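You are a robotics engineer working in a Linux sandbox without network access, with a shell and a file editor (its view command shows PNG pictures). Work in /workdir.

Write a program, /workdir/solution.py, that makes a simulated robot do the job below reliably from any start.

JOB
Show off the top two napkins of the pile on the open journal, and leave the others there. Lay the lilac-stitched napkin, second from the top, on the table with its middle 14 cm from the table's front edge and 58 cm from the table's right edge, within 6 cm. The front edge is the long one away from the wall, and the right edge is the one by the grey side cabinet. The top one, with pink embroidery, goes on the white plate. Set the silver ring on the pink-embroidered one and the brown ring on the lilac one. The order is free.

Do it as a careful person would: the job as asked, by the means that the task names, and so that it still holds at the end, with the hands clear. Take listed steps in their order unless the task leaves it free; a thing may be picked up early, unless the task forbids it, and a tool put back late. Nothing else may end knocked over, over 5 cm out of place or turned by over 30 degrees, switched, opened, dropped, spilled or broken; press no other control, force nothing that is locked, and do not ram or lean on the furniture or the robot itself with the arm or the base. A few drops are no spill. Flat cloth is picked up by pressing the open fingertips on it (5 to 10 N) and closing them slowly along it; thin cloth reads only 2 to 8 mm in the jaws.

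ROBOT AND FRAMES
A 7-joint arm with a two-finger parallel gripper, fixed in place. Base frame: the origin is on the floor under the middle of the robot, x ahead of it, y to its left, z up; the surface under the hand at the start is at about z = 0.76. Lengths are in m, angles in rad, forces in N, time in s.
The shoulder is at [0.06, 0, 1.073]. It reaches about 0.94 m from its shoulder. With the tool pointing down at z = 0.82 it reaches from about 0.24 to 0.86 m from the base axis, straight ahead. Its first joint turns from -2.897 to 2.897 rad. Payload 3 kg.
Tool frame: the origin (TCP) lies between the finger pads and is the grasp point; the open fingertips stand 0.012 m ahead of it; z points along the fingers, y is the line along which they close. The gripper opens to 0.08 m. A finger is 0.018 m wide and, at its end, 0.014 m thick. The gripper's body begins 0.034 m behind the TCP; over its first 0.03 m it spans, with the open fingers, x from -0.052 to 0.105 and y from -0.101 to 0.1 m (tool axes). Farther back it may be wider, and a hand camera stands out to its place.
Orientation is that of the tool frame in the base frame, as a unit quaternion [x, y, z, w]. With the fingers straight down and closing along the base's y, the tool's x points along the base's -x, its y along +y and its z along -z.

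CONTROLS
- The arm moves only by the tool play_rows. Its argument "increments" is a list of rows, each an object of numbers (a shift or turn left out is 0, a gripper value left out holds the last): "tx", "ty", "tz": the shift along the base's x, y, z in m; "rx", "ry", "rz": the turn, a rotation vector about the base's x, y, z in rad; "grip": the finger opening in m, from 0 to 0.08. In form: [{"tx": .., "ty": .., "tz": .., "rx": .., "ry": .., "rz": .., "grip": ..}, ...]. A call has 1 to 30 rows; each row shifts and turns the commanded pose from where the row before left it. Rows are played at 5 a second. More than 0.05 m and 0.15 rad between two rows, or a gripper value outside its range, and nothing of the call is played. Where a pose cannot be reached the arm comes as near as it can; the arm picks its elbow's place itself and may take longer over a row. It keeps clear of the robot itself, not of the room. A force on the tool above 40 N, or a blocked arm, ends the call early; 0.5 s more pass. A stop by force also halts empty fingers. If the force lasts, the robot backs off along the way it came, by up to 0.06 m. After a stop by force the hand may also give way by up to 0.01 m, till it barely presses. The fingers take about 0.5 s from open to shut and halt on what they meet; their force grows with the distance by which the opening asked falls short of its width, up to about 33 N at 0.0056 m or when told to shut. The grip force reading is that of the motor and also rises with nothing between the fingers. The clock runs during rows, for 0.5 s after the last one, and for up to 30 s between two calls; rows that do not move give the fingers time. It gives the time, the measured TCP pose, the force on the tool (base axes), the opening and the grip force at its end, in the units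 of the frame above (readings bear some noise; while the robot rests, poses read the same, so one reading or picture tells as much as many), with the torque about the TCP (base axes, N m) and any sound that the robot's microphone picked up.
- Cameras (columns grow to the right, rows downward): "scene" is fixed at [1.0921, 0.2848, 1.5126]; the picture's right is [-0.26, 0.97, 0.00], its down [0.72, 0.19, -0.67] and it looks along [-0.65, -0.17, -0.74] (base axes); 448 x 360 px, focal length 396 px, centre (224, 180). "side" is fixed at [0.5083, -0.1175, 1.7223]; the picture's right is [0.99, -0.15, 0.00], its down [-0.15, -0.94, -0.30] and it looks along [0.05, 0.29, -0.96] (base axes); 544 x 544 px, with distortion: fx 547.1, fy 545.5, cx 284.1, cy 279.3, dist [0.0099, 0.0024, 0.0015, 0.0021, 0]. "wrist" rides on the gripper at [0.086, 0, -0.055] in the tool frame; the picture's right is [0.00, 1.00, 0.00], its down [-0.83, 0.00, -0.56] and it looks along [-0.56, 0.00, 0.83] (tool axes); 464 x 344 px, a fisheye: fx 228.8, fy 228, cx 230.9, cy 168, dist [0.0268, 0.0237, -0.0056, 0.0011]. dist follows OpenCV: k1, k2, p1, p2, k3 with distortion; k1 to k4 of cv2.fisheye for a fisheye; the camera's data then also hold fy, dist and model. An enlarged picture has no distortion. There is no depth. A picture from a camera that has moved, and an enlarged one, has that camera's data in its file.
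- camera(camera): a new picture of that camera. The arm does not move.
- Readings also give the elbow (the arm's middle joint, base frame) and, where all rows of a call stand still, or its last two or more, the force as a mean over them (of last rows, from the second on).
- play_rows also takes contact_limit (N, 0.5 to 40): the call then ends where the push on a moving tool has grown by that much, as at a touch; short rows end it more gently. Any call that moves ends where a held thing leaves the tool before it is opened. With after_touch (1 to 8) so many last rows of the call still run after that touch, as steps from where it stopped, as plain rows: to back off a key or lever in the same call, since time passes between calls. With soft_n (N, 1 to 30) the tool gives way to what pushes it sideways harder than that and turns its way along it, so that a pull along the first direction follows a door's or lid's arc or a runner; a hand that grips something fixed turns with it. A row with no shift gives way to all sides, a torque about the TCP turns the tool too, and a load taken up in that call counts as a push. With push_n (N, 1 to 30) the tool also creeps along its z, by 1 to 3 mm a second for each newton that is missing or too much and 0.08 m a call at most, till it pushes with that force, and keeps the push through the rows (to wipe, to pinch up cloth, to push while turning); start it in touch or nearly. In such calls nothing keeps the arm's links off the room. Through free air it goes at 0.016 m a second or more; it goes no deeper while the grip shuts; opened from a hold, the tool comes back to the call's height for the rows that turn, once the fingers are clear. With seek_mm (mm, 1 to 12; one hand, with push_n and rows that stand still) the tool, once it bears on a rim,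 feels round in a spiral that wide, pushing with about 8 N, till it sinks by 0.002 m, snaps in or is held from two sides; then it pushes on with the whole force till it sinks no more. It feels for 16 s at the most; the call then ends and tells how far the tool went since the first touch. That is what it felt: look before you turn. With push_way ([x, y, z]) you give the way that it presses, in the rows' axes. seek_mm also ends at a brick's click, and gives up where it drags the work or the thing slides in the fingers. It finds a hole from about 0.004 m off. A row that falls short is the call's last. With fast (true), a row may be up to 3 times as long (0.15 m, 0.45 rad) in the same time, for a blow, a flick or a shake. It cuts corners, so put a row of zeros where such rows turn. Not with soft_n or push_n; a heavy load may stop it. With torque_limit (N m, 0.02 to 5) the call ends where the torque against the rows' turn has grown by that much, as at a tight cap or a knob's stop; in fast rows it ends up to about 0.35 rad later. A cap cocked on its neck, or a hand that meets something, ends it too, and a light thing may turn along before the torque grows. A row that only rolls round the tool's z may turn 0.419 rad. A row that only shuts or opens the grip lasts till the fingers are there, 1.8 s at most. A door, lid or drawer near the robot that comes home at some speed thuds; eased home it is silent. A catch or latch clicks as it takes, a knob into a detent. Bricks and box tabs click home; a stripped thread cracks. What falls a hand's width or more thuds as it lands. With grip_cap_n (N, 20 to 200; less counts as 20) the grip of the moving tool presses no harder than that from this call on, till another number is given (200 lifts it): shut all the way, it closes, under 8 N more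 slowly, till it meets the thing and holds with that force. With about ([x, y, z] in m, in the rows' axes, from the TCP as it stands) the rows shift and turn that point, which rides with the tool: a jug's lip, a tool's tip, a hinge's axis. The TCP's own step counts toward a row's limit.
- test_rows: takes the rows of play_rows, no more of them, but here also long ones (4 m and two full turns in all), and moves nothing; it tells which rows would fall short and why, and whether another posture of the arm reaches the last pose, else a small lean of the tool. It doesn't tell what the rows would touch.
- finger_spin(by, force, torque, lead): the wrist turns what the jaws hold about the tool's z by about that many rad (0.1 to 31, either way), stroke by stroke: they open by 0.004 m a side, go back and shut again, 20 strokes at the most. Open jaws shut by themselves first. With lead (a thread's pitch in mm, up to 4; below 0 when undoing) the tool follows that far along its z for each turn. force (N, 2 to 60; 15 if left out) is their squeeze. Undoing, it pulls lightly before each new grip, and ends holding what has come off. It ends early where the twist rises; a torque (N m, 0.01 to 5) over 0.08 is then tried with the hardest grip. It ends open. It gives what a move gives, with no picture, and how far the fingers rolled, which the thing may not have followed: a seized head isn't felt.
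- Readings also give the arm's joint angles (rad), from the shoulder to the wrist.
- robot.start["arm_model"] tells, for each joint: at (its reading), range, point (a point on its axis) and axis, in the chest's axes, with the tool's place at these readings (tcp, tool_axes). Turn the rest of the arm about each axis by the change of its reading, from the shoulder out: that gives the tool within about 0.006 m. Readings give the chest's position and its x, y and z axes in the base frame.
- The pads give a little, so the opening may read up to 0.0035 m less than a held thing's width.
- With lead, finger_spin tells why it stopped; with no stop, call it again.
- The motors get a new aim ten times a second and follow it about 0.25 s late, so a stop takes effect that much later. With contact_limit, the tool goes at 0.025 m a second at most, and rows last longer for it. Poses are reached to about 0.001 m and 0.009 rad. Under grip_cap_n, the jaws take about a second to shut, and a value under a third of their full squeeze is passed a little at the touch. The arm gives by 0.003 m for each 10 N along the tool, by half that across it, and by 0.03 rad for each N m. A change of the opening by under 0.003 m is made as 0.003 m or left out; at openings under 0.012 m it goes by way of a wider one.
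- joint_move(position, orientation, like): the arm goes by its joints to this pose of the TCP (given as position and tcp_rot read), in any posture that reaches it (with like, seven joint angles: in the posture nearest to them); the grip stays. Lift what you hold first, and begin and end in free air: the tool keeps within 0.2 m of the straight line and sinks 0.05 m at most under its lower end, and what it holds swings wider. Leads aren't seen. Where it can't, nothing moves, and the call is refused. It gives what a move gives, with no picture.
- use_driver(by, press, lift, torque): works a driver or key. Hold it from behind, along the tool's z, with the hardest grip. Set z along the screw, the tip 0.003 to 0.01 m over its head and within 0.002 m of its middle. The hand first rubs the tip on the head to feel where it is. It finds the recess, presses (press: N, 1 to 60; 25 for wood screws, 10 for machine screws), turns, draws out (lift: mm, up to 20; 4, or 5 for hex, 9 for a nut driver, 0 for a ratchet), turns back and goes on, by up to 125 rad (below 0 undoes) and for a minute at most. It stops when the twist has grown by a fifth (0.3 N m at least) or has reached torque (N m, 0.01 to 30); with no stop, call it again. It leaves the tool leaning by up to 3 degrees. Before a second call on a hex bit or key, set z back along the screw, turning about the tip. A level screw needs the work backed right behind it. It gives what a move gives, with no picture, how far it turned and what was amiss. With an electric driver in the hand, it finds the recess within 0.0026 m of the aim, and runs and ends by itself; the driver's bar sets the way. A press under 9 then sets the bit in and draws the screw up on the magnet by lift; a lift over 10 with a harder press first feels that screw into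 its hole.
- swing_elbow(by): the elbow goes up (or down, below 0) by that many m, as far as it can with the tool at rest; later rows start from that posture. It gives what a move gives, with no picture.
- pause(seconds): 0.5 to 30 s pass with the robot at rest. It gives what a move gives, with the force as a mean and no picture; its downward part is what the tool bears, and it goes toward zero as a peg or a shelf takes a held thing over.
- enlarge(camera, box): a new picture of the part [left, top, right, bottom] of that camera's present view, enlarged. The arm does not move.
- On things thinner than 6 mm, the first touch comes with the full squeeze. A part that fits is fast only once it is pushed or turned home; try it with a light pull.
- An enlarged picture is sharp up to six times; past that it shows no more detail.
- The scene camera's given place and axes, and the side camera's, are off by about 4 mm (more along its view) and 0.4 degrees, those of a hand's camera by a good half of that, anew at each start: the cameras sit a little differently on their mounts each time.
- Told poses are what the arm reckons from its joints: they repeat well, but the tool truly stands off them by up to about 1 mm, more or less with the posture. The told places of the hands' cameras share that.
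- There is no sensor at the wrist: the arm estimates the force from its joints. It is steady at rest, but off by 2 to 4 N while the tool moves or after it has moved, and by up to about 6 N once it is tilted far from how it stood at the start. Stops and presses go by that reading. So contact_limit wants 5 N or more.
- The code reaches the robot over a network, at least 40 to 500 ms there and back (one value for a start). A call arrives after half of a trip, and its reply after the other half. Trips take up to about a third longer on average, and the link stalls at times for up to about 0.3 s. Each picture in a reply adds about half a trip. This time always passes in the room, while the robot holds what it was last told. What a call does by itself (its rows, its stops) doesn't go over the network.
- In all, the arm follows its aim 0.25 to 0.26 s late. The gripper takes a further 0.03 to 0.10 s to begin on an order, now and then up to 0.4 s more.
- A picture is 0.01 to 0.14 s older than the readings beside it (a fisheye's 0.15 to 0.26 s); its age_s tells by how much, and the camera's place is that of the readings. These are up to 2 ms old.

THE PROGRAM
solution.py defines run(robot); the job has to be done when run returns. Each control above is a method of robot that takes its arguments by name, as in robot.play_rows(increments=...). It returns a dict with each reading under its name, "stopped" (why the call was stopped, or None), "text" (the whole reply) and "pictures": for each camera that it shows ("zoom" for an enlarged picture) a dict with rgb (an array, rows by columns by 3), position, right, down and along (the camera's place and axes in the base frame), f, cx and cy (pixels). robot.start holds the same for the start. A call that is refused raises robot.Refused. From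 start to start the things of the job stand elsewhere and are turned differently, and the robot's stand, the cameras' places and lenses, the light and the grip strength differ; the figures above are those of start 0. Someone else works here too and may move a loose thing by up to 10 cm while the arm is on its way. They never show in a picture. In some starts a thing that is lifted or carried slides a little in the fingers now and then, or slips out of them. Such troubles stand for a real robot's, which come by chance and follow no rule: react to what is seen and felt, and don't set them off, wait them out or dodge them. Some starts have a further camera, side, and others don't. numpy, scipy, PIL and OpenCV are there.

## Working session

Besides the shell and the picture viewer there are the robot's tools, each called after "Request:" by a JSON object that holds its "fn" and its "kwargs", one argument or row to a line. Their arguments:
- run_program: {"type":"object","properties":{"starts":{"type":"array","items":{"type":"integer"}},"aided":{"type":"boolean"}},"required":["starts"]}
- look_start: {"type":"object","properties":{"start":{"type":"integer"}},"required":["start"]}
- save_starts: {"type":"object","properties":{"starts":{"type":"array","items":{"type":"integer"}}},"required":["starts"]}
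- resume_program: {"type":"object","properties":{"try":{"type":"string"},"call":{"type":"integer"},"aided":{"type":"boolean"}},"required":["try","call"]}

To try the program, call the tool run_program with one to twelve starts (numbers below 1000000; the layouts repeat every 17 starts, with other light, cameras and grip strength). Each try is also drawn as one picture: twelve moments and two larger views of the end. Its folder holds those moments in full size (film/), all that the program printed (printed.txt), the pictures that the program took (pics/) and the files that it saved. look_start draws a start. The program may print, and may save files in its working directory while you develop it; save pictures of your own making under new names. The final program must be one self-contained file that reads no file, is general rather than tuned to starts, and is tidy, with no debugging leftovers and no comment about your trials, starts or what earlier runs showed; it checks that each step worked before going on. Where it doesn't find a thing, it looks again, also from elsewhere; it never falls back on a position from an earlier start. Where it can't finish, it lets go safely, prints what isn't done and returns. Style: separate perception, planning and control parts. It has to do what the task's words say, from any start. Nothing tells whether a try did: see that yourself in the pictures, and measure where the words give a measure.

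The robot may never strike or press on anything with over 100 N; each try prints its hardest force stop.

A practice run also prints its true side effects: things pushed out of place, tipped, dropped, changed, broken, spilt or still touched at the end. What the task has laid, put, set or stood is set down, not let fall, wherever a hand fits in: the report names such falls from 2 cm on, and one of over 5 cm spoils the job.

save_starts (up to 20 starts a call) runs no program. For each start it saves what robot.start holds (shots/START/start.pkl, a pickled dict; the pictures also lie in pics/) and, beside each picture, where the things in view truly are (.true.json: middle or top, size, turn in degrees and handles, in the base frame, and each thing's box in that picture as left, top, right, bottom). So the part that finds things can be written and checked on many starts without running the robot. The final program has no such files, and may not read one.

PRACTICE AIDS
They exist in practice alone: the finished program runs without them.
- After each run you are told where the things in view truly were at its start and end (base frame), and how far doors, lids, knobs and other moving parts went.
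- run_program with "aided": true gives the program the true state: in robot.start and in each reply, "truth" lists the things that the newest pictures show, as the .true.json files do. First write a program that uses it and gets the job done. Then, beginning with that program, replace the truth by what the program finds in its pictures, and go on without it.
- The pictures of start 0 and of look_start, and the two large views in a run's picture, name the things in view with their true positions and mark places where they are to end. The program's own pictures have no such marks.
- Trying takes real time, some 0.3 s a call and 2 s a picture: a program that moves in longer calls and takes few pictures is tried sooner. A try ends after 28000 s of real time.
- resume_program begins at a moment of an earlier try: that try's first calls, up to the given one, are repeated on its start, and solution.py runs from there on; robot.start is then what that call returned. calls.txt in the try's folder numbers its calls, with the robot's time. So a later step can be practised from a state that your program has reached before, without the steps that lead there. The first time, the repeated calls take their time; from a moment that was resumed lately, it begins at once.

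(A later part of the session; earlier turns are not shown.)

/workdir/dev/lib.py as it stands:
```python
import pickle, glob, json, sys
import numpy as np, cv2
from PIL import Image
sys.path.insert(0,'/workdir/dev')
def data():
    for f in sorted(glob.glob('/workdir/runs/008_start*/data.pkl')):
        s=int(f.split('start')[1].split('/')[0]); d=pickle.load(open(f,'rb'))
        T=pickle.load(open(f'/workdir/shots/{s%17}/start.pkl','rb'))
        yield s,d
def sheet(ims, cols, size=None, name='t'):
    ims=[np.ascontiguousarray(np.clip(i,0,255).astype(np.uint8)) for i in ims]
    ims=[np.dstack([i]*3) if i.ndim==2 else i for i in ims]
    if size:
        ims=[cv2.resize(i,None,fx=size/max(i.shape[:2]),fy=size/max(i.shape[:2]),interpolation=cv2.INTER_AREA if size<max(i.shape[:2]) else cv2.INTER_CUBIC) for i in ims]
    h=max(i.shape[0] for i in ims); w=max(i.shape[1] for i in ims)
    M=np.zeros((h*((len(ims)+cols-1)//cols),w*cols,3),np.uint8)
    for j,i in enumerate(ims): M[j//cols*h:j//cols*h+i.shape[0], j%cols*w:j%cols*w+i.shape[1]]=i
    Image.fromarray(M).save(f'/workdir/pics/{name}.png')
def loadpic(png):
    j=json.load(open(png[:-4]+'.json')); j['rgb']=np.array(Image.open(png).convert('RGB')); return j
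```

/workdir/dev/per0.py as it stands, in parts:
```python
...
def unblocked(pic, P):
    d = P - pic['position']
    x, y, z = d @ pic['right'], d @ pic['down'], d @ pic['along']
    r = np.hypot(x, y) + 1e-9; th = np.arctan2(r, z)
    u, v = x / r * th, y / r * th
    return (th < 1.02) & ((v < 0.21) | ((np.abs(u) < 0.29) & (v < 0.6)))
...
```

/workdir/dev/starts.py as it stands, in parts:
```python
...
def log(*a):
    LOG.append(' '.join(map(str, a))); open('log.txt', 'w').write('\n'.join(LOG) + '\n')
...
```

View /workdir/pics/t.png

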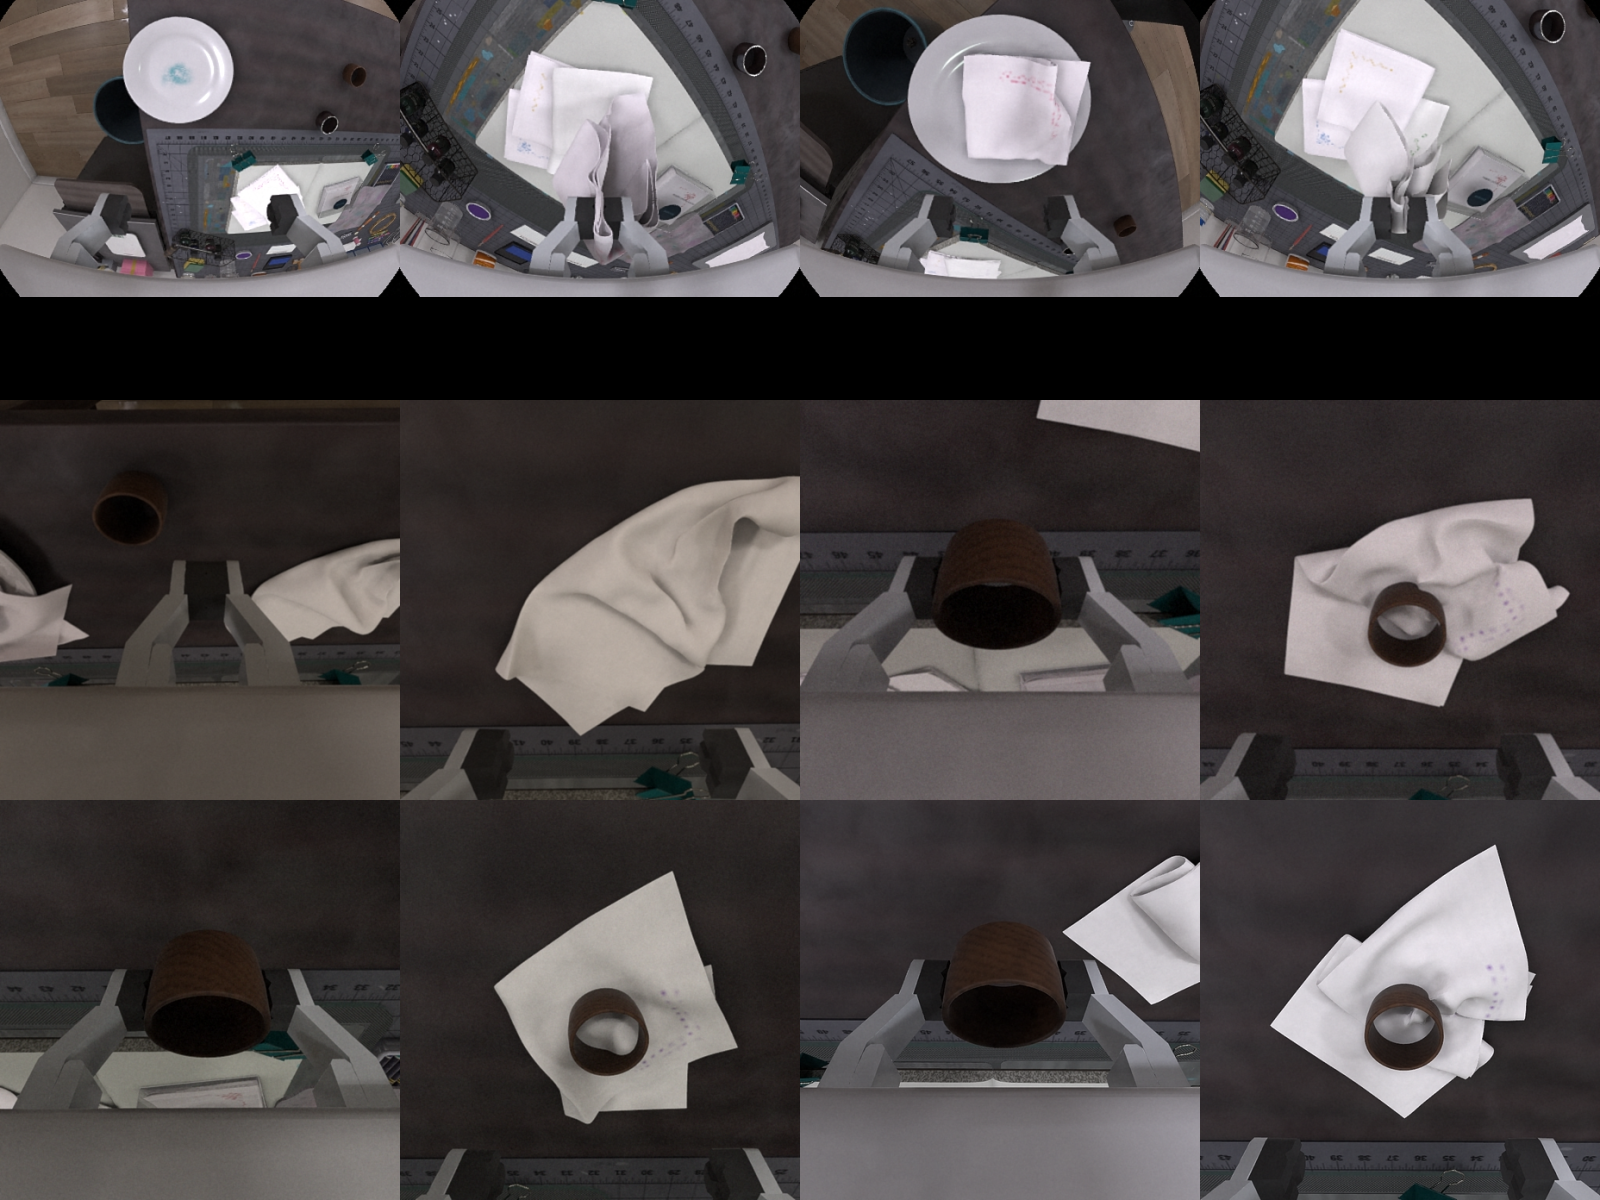

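```bash
cd /workdir/dev; cat > p_head.py <<'EOF'
"""Lay the pink napkin on the plate and the lilac one on the table, and set a ring on each.

Everything is found with the wrist camera. The file has four parts: perception (pictures to
places), planning (places to grasps and paths), control (paths to robot calls) and the job.
Lengths are in m and angles in rad, in the base frame.
"""
from dataclasses import dataclass

import cv2
import numpy as np
from scipy import ndimage
from scipy.spatial.transform import Rotation

TABLE_Z = 0.76
PAGE_Z = TABLE_Z + 0.023
PLATE_RADIUS, PLATE_HEIGHT = 0.0965, 0.017
RING_RADIUS, RING_HEIGHT = 0.023, 0.028
NAPKIN_SIDE = 0.122
LILAC_FROM_FRONT, LILAC_FROM_RIGHT = 0.14, 0.58

SHOULDER = np.array([0.06, 0.0])
REACH = 0.82


def unit(angle):
    return np.array([np.cos(angle), np.sin(angle)])


def heading(vector):
    return float(np.arctan2(vector[1], vector[0]))


def distance(a, b):
    return float(np.hypot(a[0] - b[0], a[1] - b[1]))


def wrap(angle, period=2 * np.pi):
    return (angle + period / 2) % period - period / 2


EOF
cat > p_per.py <<'EOF'
# ------------------------------------------------------------------------------- perception

def in_camera(picture, points):
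    """Points in the camera's axes, and as angles off its axis (to the right, downward)."""
    local = (points - picture["position"]) @ np.array([picture[k] for k in ("right", "down", "along")]).T
    radial = np.linalg.norm(local[..., :2], axis=-1, keepdims=True) + 1e-9
    return local, local[..., :2] / radial * np.arctan2(radial, local[..., 2:])


def project(picture, points):
    """Pixel (column, row) of points in a wrist picture or an enlarged one."""
    local, angles = in_camera(picture, points)
    if picture.get("model") == "fisheye":
        square = np.sum(angles ** 2, axis=-1, keepdims=True)
        plane = angles * np.polyval([*picture["dist"][::-1], 1.0], square)
    else:
        plane = local[..., :2] / np.maximum(local[..., 2:], 1e-6)
    return plane * [picture["f"], picture.get("fy", picture["f"])] + [picture["cx"], picture["cy"]]


def clear_of_hand(picture, points):
    """Whether the wrist camera sees these points past the open fingers and the gripper's body."""
    right, down = np.moveaxis(in_camera(picture, points)[1], -1, 0)
    return (np.hypot(right, down) < 1.02) & ((down < 0.21) | ((np.abs(right) < 0.27) & (down < 0.6)))


class TopView:
    """A square of the level plane at height z, redrawn from a picture as seen from above.

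    The first index of its layers runs along the direction `turn`, the second to the left of that.
    Colours are logarithms, so that their differences depend neither on exposure nor on colour cast.
    """

    def __init__(self, picture, centre, half, step, z, turn=0.0):
        self.centre, self.step = np.asarray(centre, float), step
        self.middle = round(half / step)
        self.axes = np.array([unit(turn), unit(turn + np.pi / 2)])
        self.xy = self.place(np.moveaxis(np.indices((2 * self.middle + 1,) * 2), 0, -1))
        points = np.dstack([self.xy, np.full(self.xy.shape[:2], z)])
        pixels = project(picture, points).astype(np.float32)
        size = np.array(picture["rgb"].shape[1::-1])
        self.seen = clear_of_hand(picture, points) & np.all((pixels > 0) & (pixels < size - 1), axis=-1)
        rgb = cv2.remap(picture["rgb"].astype(np.float32), pixels, None, cv2.INTER_LINEAR)
        self.colour = np.log(rgb + 4)
        self.light = np.log(rgb.mean(axis=2) + 4)
        self.warmth = self.colour[..., 0] - self.colour[..., 2]

    def place(self, index):
        return self.centre + (np.asarray(index) - self.middle) * self.step @ self.axes

    def sample(self, layer, xy):
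        index = (np.asarray(xy) - self.centre) @ self.axes.T / self.step + self.middle
        return ndimage.map_coordinates(layer.astype(np.float32), np.moveaxis(index, -1, 0), order=1)

    def within(self, xy, radius):
        return np.linalg.norm(self.xy - xy, axis=-1) < radius

    def blur(self, layer, sigma):
        return cv2.GaussianBlur(layer.astype(np.float32), (0, 0), sigma / self.step)

    def disc(self, radius):
        size = 2 * round(radius / self.step) + 1
        return cv2.getStructuringElement(cv2.MORPH_ELLIPSE, (size, size))

    def slopes(self, sigma, weak):
        """Direction of rising light: unit vectors, shorter where it rises by under `weak` per m."""
        slope = np.array(np.gradient(self.blur(self.light, sigma), self.step))
        inner = cv2.erode(self.seen.astype(np.uint8), self.disc(2 * sigma + self.step))
        return (slope * inner / np.hypot(np.linalg.norm(slope, axis=0), weak)).astype(np.float32)

    def peaks(self, layer, least, spacing):
        """(value, xy) of the layer's local maxima over `least`, the highest first."""
        layer, found = layer.copy(), []
        while layer.max() > least:
            index = np.unravel_index(layer.argmax(), layer.shape)
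            found.append((float(layer[index]), self.xy[index]))
            layer[self.within(self.xy[index], spacing)] = least
        return found


def circle(centre, radius):
    return centre + radius * unit(np.linspace(0, 2 * np.pi, 48, endpoint=False)).T


def roundness(view, radius, sigma, weak):
    """For each cell, how well the light rises outward (1) or inward (-1) on a circle about it."""
    reach = round(radius / view.step) + 2
    offsets = np.indices((2 * reach + 1,) * 2) - reach
    span = np.linalg.norm(offsets, axis=0)
    band = np.maximum(0, 1 - np.abs(span - radius / view.step))
    kernels = offsets / np.maximum(span, 1) * band / band.sum()
    return sum(cv2.filter2D(slope, -1, kernel, borderType=cv2.BORDER_CONSTANT)
               for slope, kernel in zip(view.slopes(sigma, weak), kernels))


@dataclass
class Table:
    corner: np.ndarray  # where the front edge and the right edge meet
    turn: float         # the direction from the front edge toward the wall

    def point(self, from_front, from_right):
        return self.corner + from_front * unit(self.turn) + from_right * unit(self.turn + np.pi / 2)

    def edge_distances(self, xy):
        """How far inside the front edge and the right edge points lie."""
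        return (xy - self.corner) @ unit(self.turn), (xy - self.corner) @ unit(self.turn + np.pi / 2)

    def holds(self, xy):
        """Whether points lie on the table and within the arm's reach."""
        from_front, from_right = self.edge_distances(xy)
        return (from_front > 0) & (from_right > 0) & (np.linalg.norm(xy - SHOULDER, axis=-1) < REACH)


def find_table(pictures):
    """The table's front and right edges, as the lines where the warm-coloured floor begins."""
    views = [TopView(picture, SHOULDER, 0.9, 0.005, TABLE_Z) for picture in pictures]
    warmth = np.max([np.where(v.seen, v.blur(v.warmth, 0.004), -np.inf) for v in views], axis=0)
    warmth[np.isinf(warmth)] = np.nan
    ahead, aside = np.arange(0.05, 0.85, 0.005), np.arange(-0.8, 0.8, 0.005)

    def turned(turn):
        grid = ahead[:, None, None] * unit(turn) + aside[None, :, None] * unit(turn + np.pi / 2)
        return views[0].sample(warmth, SHOULDER + grid)

    def front_edge(turn):
        layer = turned(turn)
        length = np.nansum(np.clip((layer[:-4] - layer[4:]) / 0.25, -1, 1), axis=1) * 0.005
        length = np.convolve(length, [0.25, 0.5, 0.25], "same")
        return length.max(), length.argmax() + 2, turn

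    turn = max(front_edge(t) for t in np.radians(np.arange(-100, 100, 2.0)))[2]
    length, row, turn = max(front_edge(turn + t) for t in np.radians(np.arange(-2, 2, 0.25)))
    if length < 0.4:
        return None
    layer = turned(turn)
    on_edge = layer[row - 2] - layer[row + 2] > 0.12
    middle = np.nanmedian((layer[row - 2] + layer[row + 2])[on_edge]) / 2
    floor_share = np.mean(layer[row + 4:row + 50] > middle, axis=0)
    floor_run = np.cumsum(np.where(np.isnan(layer[row + 4:row + 50]).all(axis=0), 0, floor_share - 0.12))
    gain = floor_run - np.minimum.accumulate(floor_run)
    if gain.max() < 5:
        return None
    corner = SHOULDER + ahead[row] * unit(turn) + aside[floor_run.argmax()] * unit(turn + np.pi / 2)
    return Table(corner, turn)


def find_plate(picture, near, half):
    """(score, middle) of the light disc of the plate's size, or None."""
    step = 0.001 if half < 0.2 else 0.003
    view = TopView(picture, near, half + PLATE_RADIUS, step, TABLE_Z + PLATE_HEIGHT)
    found = view.peaks(-roundness(view, PLATE_RADIUS, 0.003, 40), 0.55, PLATE_RADIUS)
    return found[0] if found else None


def find_rings(picture, near, half):
    """{"silver" or "brown": [(score, middle), ...]} for the rings that stand on something dark."""
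    step = 0.0007 if half < 0.2 else 0.002
    view = TopView(picture, near, half + RING_RADIUS, step, TABLE_Z + RING_HEIGHT)
    rings = {"silver": [], "brown": []}
    for score, middle in view.peaks(roundness(view, RING_RADIUS - 0.004, 0.001, 30), 0.5, RING_RADIUS):
        rim, inside, outside = (circle(middle, RING_RADIUS + more) for more in (-0.0015, -0.012, 0.012))
        shine, warmth = (np.median(view.sample(layer, rim) - view.sample(layer, outside))
                         for layer in (view.light, view.warmth))
        if warmth > 0.13:
            rings["brown"].append((score, middle))
        elif shine > 0.15:
            rings["silver"].append((score, middle))
    return rings
EOF
cat > t1.py <<'EOF'
from lib import *
import time
exec(open('p_head.py').read()+open('p_per.py').read())
for s,d in data():
    T=pickle.load(open(f'/workdir/shots/{s%17}/start.pkl','rb'))
    tr=[]
    for f in glob.glob(f'/workdir/shots/{s%17}/pics/*.true.json'):
        j=json.load(open(f)); tr+= j if isinstance(j,list) else j.get('things',j)
    get=lambda n:[t for t in d['truth']+tr if n in t['name']]
    S=[p for t,p,_,_ in d['pics'] if t=='survey']
    t0=time.time(); tb=find_table(S); t1=time.time()
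    yaw=np.pi/4 if s%17 in(8,13) else 0
    goal=np.array(get('strip')[0]['top'][:2])-0.2*unit(yaw+np.pi/2)
    print(s,'goal err',np.round((tb.point(.14,.58)-goal)*1000),'turn',round(np.degrees(tb.turn),2),f'{t1-t0:.1f}s')
    pc=np.array(get('plate')[0]['centre'][:2])
    f=lambda r,c:None if r is None else (round(r[0],2),np.round((r[1]-c)*1000).astype(int).tolist())
    print('   plate',[f(find_plate(p,tb.point(.15,.5),.65),pc) for p in S],f(find_plate([p for t,p,_,_ in d['pics'] if t=='plate'][0],pc+.02,.12),pc),f'{time.time()-t1:.1f}s'); t1=time.time()
    R={k:np.array(t['centre'][:2]) for k,t in zip(('silver','brown'),[t for t in d['truth'] if 'ring' in t['name']])}
    out=[find_rings(p,tb.point(.15,.5),.55) for p in S]+[find_rings(p,R[k]+.02,.13) for k,g in(('silver','ring0'),('brown','ring1')) for t,p,_,_ in d['pics'] if t==g]
    for k in R: print('  ',k,[[f(r,R[k]) for r in o[k] if tb.holds(r[1])] for o in out])
    print(f'{time.time()-t1:.1f}s')
EOF
python3 t1.py
```

```text
102 goal err [ 5. -5.] turn 0.0 0.3s
   plate [None, (0.95, [3, -1]), (0.95, [0, -1]), (0.96, [-3, -1])] (0.97, [-1, -1]) 0.3s
   silver [[(0.85, [5, 1])], [(0.86, [3, -1])], [(0.86, [1, -3])], [(0.81, [-3, -5])], [(0.99, [0, -1])], [(0.98, [0, -1])]]
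   brown [[(0.98, [4, 1])], [(0.96, [2, -3])], [(0.96, [0, -1])], [(0.98, [-2, -3])], [(0.97, [1, 0])], [(0.99, [0, -1])]]
0.6s
103 goal err [285. 820.] turn 0.0 0.3s
   plate [None, None, None, None] (0.97, [-2, 1]) 0.3s
   silver [[], [], [], [], [], []]
   brown [[], [], [], [], [], []]
0.5s
105 goal err [10.  0.] turn 0.0 0.3s
   plate [None, (0.69, [7, 2]), (0.94, [-2, -1]), (0.95, [-2, -4])] (0.97, [-1, -1]) 0.3s
   silver [[(0.83, [0, -1])], [(0.8, [2, 1])], [(0.85, [-2, -1])], [(0.85, [-2, -5])], [(0.98, [-1, 0])], []]
   brown [[(0.97, [-2, 0]), (0.52, [-26, 4])], [(0.94, [4, 0])], [(0.95, [-2, 0])], [(0.94, [-4, -6])], [(0.99, [-2, -1])], [(0.99, [0, 0])]]
0.6s
106 goal err [5. 0.] turn 0.0 0.3s
   plate [None, (0.58, [4, 0]), (0.95, [-2, 0]), (0.96, [-5, 0])] (0.97, [-3, -2]) 0.3s
   silver [[(0.67, [-1, 0])], [(0.9, [1, -4])], [(0.71, [-5, -4])], [(0.87, [-5, 0])], [(0.99, [-2, -2])], [(0.97, [-3, -2])]]
   brown [[(0.97, [-2, -1])], [(0.95, [2, -3])], [(0.96, [-4, -3])], [(0.96, [-4, 1])], [(0.98, [0, -2])], [(0.99, [-2, -2])]]
0.6s
108 goal err [ 5. -5.] turn 0.0 0.3s
   plate [None, (0.93, [4, -6]), (0.94, [-2, -6]), (0.93, [-2, -3])] (0.96, [2, -5]) 0.3s
   silver [[(0.79, [11, -1])], [(0.72, [5, -3])], [(0.75, [-1, -5])], [(0.56, [-3, -3])], [(0.99, [3, -2])], []]
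   brown [[(0.95, [10, 1])], [(0.94, [4, -3])], [], [], [], [(0.99, [3, -1])]]
0.6s
109 goal err [10. -5.] turn 0.0 0.3s
   plate [None, (0.55, [6, 2]), (0.96, [3, -4]), (0.96, [0, -4])] (0.96, [1, -2]) 0.3s
   silver [[], [(0.91, [4, 0])], [(0.82, [0, -4])], [(0.87, [-2, -6])], [(0.99, [2, -1])], []]
   brown [[(0.97, [-1, 0])], [(0.94, [3, 0])], [(0.97, [1, -6])], [(0.97, [-1, -8]), (0.53, [-7, -34])], [], [(0.99, [2, -1])]]
0.6s
110 goal err [4. 0.] turn 45.0 0.3s
   plate [None, (0.92, [1, -6]), (0.94, [-2, -3]), (0.95, [-2, 3])] (0.95, [-2, 0]) 0.3s
   silver [[(0.95, [6, -2])], [(0.92, [0, -2])], [(0.9, [-6, 0]), (0.52, [-30, 418]), (0.51, [-68, 380])], [], [(0.99, [-2, -1])], []]
   brown [[(0.95, [3, -2])], [(0.95, [-3, -2])], [], [], [], [(0.96, [-2, -2])]]
0.6s
113 goal err [5. 0.] turn 0.0 0.3s
   plate [None, (0.62, [2, 1]), (0.94, [-1, -2]), (0.76, [-1, 1])] (0.96, [0, 0]) 0.3s
   silver [[(0.84, [2, -2])], [(0.83, [0, 0])], [(0.84, [0, 0])], [(0.84, [-2, 2])], [(0.99, [0, 1])], []]
   brown [[(0.95, [2, -1])], [(0.94, [0, 1])], [], [], [], [(0.99, [0, 1])]]
0.6s
115 goal err [7. 3.] turn 45.0 0.3s
   plate [(0.94, [1, -1]), (0.94, [1, -1]), (0.92, [1, -1]), None] (0.96, [0, 0]) 0.3s
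   silver [[(0.82, [2, -1])], [(0.88, [2, -1])], [(0.83, [2, -1])], [], [(0.99, [0, 0])], [(0.99, [0, 0])]]
   brown [[(0.94, [3, 0])], [(0.95, [1, 0])], [], [], [(0.6, [2, 1])], [(0.99, [0, 0])]]
0.6s
116 goal err [ 4. -6.] turn 0.75 0.3s
   plate [None, (0.81, [1, -4]), (0.95, [-2, -4]), (0.69, [-2, -4])] (0.97, [-2, -3]) 0.3s
   silver [[], [], [(0.86, [-3, -4])], [], [(0.99, [0, -4])], []]
   brown [[(0.98, [2, -3])], [(0.95, [0, -3])], [(0.97, [-2, -3])], [], [], [(0.98, [-2, -2])]]
0.6s
```

```bash
cd /workdir/dev; python3 - <<'EOF'
s=open('p_per.py').read()
a=s.index('def find_table'); b=s.index('def find_plate')
s=s[:a]+'''def find_table(pictures):
    """The table's front and right edges, as the lines where the lighter, warmer floor begins."""
    views = [TopView(picture, SHOULDER, 0.9, 0.005, TABLE_Z) for picture in pictures]
    ahead, aside = np.arange(0.05, 0.85, 0.005), np.arange(-0.8, 0.8, 0.005)

    def turned(layer, turn):
        grid = ahead[:, None, None] * unit(turn) + aside[None, :, None] * unit(turn + np.pi / 2)
        return views[0].sample(layer, SHOULDER + grid)

    def drop(layer):
        return layer[:-4] - layer[4:]

    def front_edge(turn):
        clarity = np.minimum(drop(turned(warmth, turn)), drop(turned(light, turn))) / 0.2
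        length = np.convolve(np.nansum(np.clip(clarity, 0, 1), axis=1) * 0.005, [0.25, 0.5, 0.25], "same")
        return length.max(), length.argmax() + 2, turn

    warmth = np.fmax.reduce([np.where(v.seen, v.blur(v.warmth, 0.004), np.nan) for v in views])
    light = np.fmax.reduce([np.where(v.seen, v.light, np.nan) for v in views])
    turn = max(front_edge(t) for t in np.radians(np.arange(-100, 100, 2.0)))[2]
    length, row, turn = max(front_edge(turn + t) for t in np.radians(np.arange(-2, 2, 0.25)))
    if length < 0.4:
        return None
    layer = turned(warmth, turn)
    on_edge = layer[row - 2] - layer[row + 2] > 0.12
    between = np.median((layer[row - 2] + layer[row + 2])[on_edge]) / 2
    strip = layer[row + 4:row + 50]
    floor_run = np.cumsum(np.mean(strip > between, axis=0) - 0.12 * np.mean(np.isfinite(strip), axis=0))
    if floor_run.max() < 5:
        return None
    corner = SHOULDER + ahead[row] * unit(turn) + aside[floor_run.argmax()] * unit(turn + np.pi / 2)
    return Table(corner, turn)


'''+s[b:]
s=s.replace("rim, inside, outside = (circle(middle, RING_RADIUS + more) for more in (-0.0015, -0.012, 0.012))","rim, outside = circle(middle, RING_RADIUS - 0.0015), circle(middle, RING_RADIUS + 0.012)")
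s+='''

def find_white_patches(pictures, table):
    """Places on the table where something white and of a napkin's size lies, the lightest first."""
    patches = []
    for picture in pictures:
        view = TopView(picture, SHOULDER, REACH + 0.05, 0.004, PAGE_Z)
        on_table = view.seen & table.holds(view.xy)
        if on_table.mean() > 0.02:
            light = np.where(view.seen, view.light - np.percentile(view.light[on_table], 25), 0)
            patches += view.peaks(cv2.erode(light, view.disc(0.03)) * on_table, 0.6, 0.12)
    places = []
    for _, xy in sorted(patches, key=lambda patch: -patch[0]):
        if all(distance(xy, place) > 0.12 for place in places):
            places.append(xy)
    return places


STITCH_HUES = {"pink": 0.3, "lilac": 1.2, "blue": 2.3, "green": -2.2, "yellow": -1.2}


def white_level(view):
    """How light the white cloth in this view is."""
    return cv2.erode(np.where(view.seen, view.blur(view.light, 0.002), 0), view.disc(0.008)).max()


def find_stitches(view, colour):
    """The places of the stitches of this colour on white cloth."""
    smooth = view.blur(view.colour, 0.0008)
    window = 2 * round(0.008 / view.step) + 1
    ground = np.dstack([cv2.medianBlur(np.uint8(np.clip(np.exp(view.colour[..., k]) - 4, 0, 255)), window)
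                        for k in range(3)])
    red, green, blue = np.moveaxis(smooth - view.blur(np.log(ground + 4.0), 0.003), -1, 0)
    tint = (red - green) + 1j * (blue - green)
    white = view.seen & (view.blur(view.light, 0.003) > white_level(view) - 0.3)
    white = cv2.erode(white.astype(np.uint8), view.disc(0.004)) > 0
    if not white.any():
        return np.empty((0, 2))
    least = max(0.035, 4 * np.median(np.abs(tint[white])))
    return view.xy[white & (np.abs(tint) > least) & (np.abs(wrap(np.angle(tint) - STITCH_HUES[colour])) < 0.45)]
'''
open('p_per.py','w').write(s)
EOF
python3 t1.py | grep goal
cat > t2.py <<'EOF'
from lib import *
import time
exec(open('p_head.py').read()+open('p_per.py').read())
ims=[]
COL={'pink':(255,0,0),'lilac':(160,0,255),'blue':(0,128,255),'green':(0,200,0),'yellow':(255,200,0)}
def show(p,c,z=0.788):
    v=TopView(p,c,0.15,0.0007,z); w=white_level(v)
    im=np.dstack([(v.light-w+0.6)*400]*3)*v.seen[...,None]; n={}
    for k in COL:
        q=find_stitches(v,k); n[k]=round(len(q)*0.49); i=np.round((q-v.centre)/v.step+v.middle).astype(int); im[i[:,0],i[:,1]]=COL[k]
    ims.append(im[::-1,::-1]); print(n)
for s,d in list(data()):
    S=[p for t,p,_,_ in d['pics'] if t=='survey']; tb=find_table(S)
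    c=np.array([t for t in d['truth'] if 'pink' in t['name']][0]['centre'][:2])
    print(s,[np.round(p-c,2).tolist() for p in find_white_patches(S,tb)])
    if s in (102,103,106,110,116): show([p for t,p,_,_ in d['pics'] if t=='pilez'][0],c+.02)
    if s in (103,106,110): show([p for t,p,_,_ in d['pics'] if t=='journalz'][0],c+[.02,.1])
for r in ['006_start0','006_start4']:
    fs=sorted(glob.glob(f'/workdir/runs/{r}/pics/0*_wrist.png'))[1:]
    for f in fs:
        p=loadpic(f[:-13]+'%03d_zoom.png'%(int(f[-13:-10])+1)) if glob.glob(f[:-13]+'%03d_zoom.png'%(int(f[-13:-10])+1)) else loadpic(f)
        for k in('position','right','down','along'): p[k]=np.array(p[k])
        show(p,p['position'][:2]+p['along'][:2]*0.1,0.775)
sheet(ims,4)
EOF
python3 t2.py
```

```text
102 goal err [ 5. -5.] turn 0.0 0.5s
103 goal err [3. 1.] turn 0.25 0.5s
105 goal err [ 8. -3.] turn -0.5 0.5s
106 goal err [ 3. -3.] turn 0.25 0.5s
108 goal err [ 7. -7.] turn -0.25 0.5s
109 goal err [ 8. -8.] turn 0.25 0.5s
110 goal err [4. 0.] turn 45.0 0.5s
113 goal err [ 2. -1.] turn -0.25 0.5s
115 goal err [7. 3.] turn 45.0 0.5s
116 goal err [ 3. -4.] turn 0.25 0.5s
102 [[0.01, -0.0], [-0.29, -0.11], [-0.05, 0.16]]
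{'pink': 686, 'lilac': 31, 'blue': 117, 'green': 225, 'yellow': 96}
103 [[0.02, -0.01], [0.08, 0.09], [-0.05, 0.16], [0.14, -0.02], [-0.26, -0.1], [0.0, 0.29], [-0.37, -0.14]]
{'pink': 674, 'lilac': 29, 'blue': 111, 'green': 203, 'yellow': 104}
{'pink': 515, 'lilac': 2, 'blue': 57, 'green': 84, 'yellow': 26}
105 [[0.01, 0.0], [-0.26, -0.1], [0.13, -0.03], [-0.05, 0.19], [0.08, 0.1], [0.11, 0.22]]
106 [[0.02, -0.03], [-0.23, -0.2], [0.08, 0.08], [-0.05, 0.17], [-0.34, -0.25]]
{'pink': 675, 'lilac': 36, 'blue': 117, 'green': 243, 'yellow': 98}
{'pink': 495, 'lilac': 0, 'blue': 65, 'green': 105, 'yellow': 7}
108 [[0.02, 0.02], [-0.3, 0.11], [-0.05, 0.16], [-0.36, 0.0], [0.1, 0.11]]
109 [[0.02, 0.01], [-0.22, -0.21], [-0.05, 0.18], [0.12, -0.06], [0.1, 0.11]]
110 [[-0.02, 0.01], [0.01, 0.13], [-0.1, -0.32], [-0.11, -0.44], [-0.15, 0.08], [-0.18, 0.2], [-0.24, 0.31]]
{'pink': 657, 'lilac': 23, 'blue': 74, 'green': 202, 'yellow': 84}
{'pink': 482, 'lilac': 4, 'blue': 48, 'green': 29, 'yellow': 21}
113 [[0.04, 0.01], [-0.04, 0.16], [-0.31, -0.11], [0.16, -0.02], [0.1, 0.11], [-0.04, 0.29]]
115 [[0.03, 0.04], [-0.2, -0.27], [-0.15, 0.08], [-0.2, -0.4]]
116 [[0.01, -0.0], [-0.04, 0.17], [0.12, 0.04], [-0.3, -0.09], [-0.4, -0.15], [0.02, 0.27]]
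{'pink': 716, 'lilac': 40, 'blue': 129, 'green': 220, 'yellow': 115}
{'pink': 0, 'lilac': 33, 'blue': 0, 'green': 0, 'yellow': 36}
{'pink': 470, 'lilac': 0, 'blue': 20, 'green': 0, 'yellow': 0}
{'pink': 0, 'lilac': 0, 'blue': 0, 'green': 205, 'yellow': 162}
{'pink': 0, 'lilac': 63, 'blue': 0, 'green': 0, 'yellow': 0}
{'pink': 0, 'lilac': 0, 'blue': 0, 'green': 1, 'yellow': 113}
{'pink': 421, 'lilac': 0, 'blue': 0, 'green': 5, 'yellow': 0}
{'pink': 0, 'lilac': 0, 'blue': 79, 'green': 124, 'yellow': 245}
{'pink': 0, 'lilac': 121, 'blue': 0, 'green': 0, 'yellow': 0}
```

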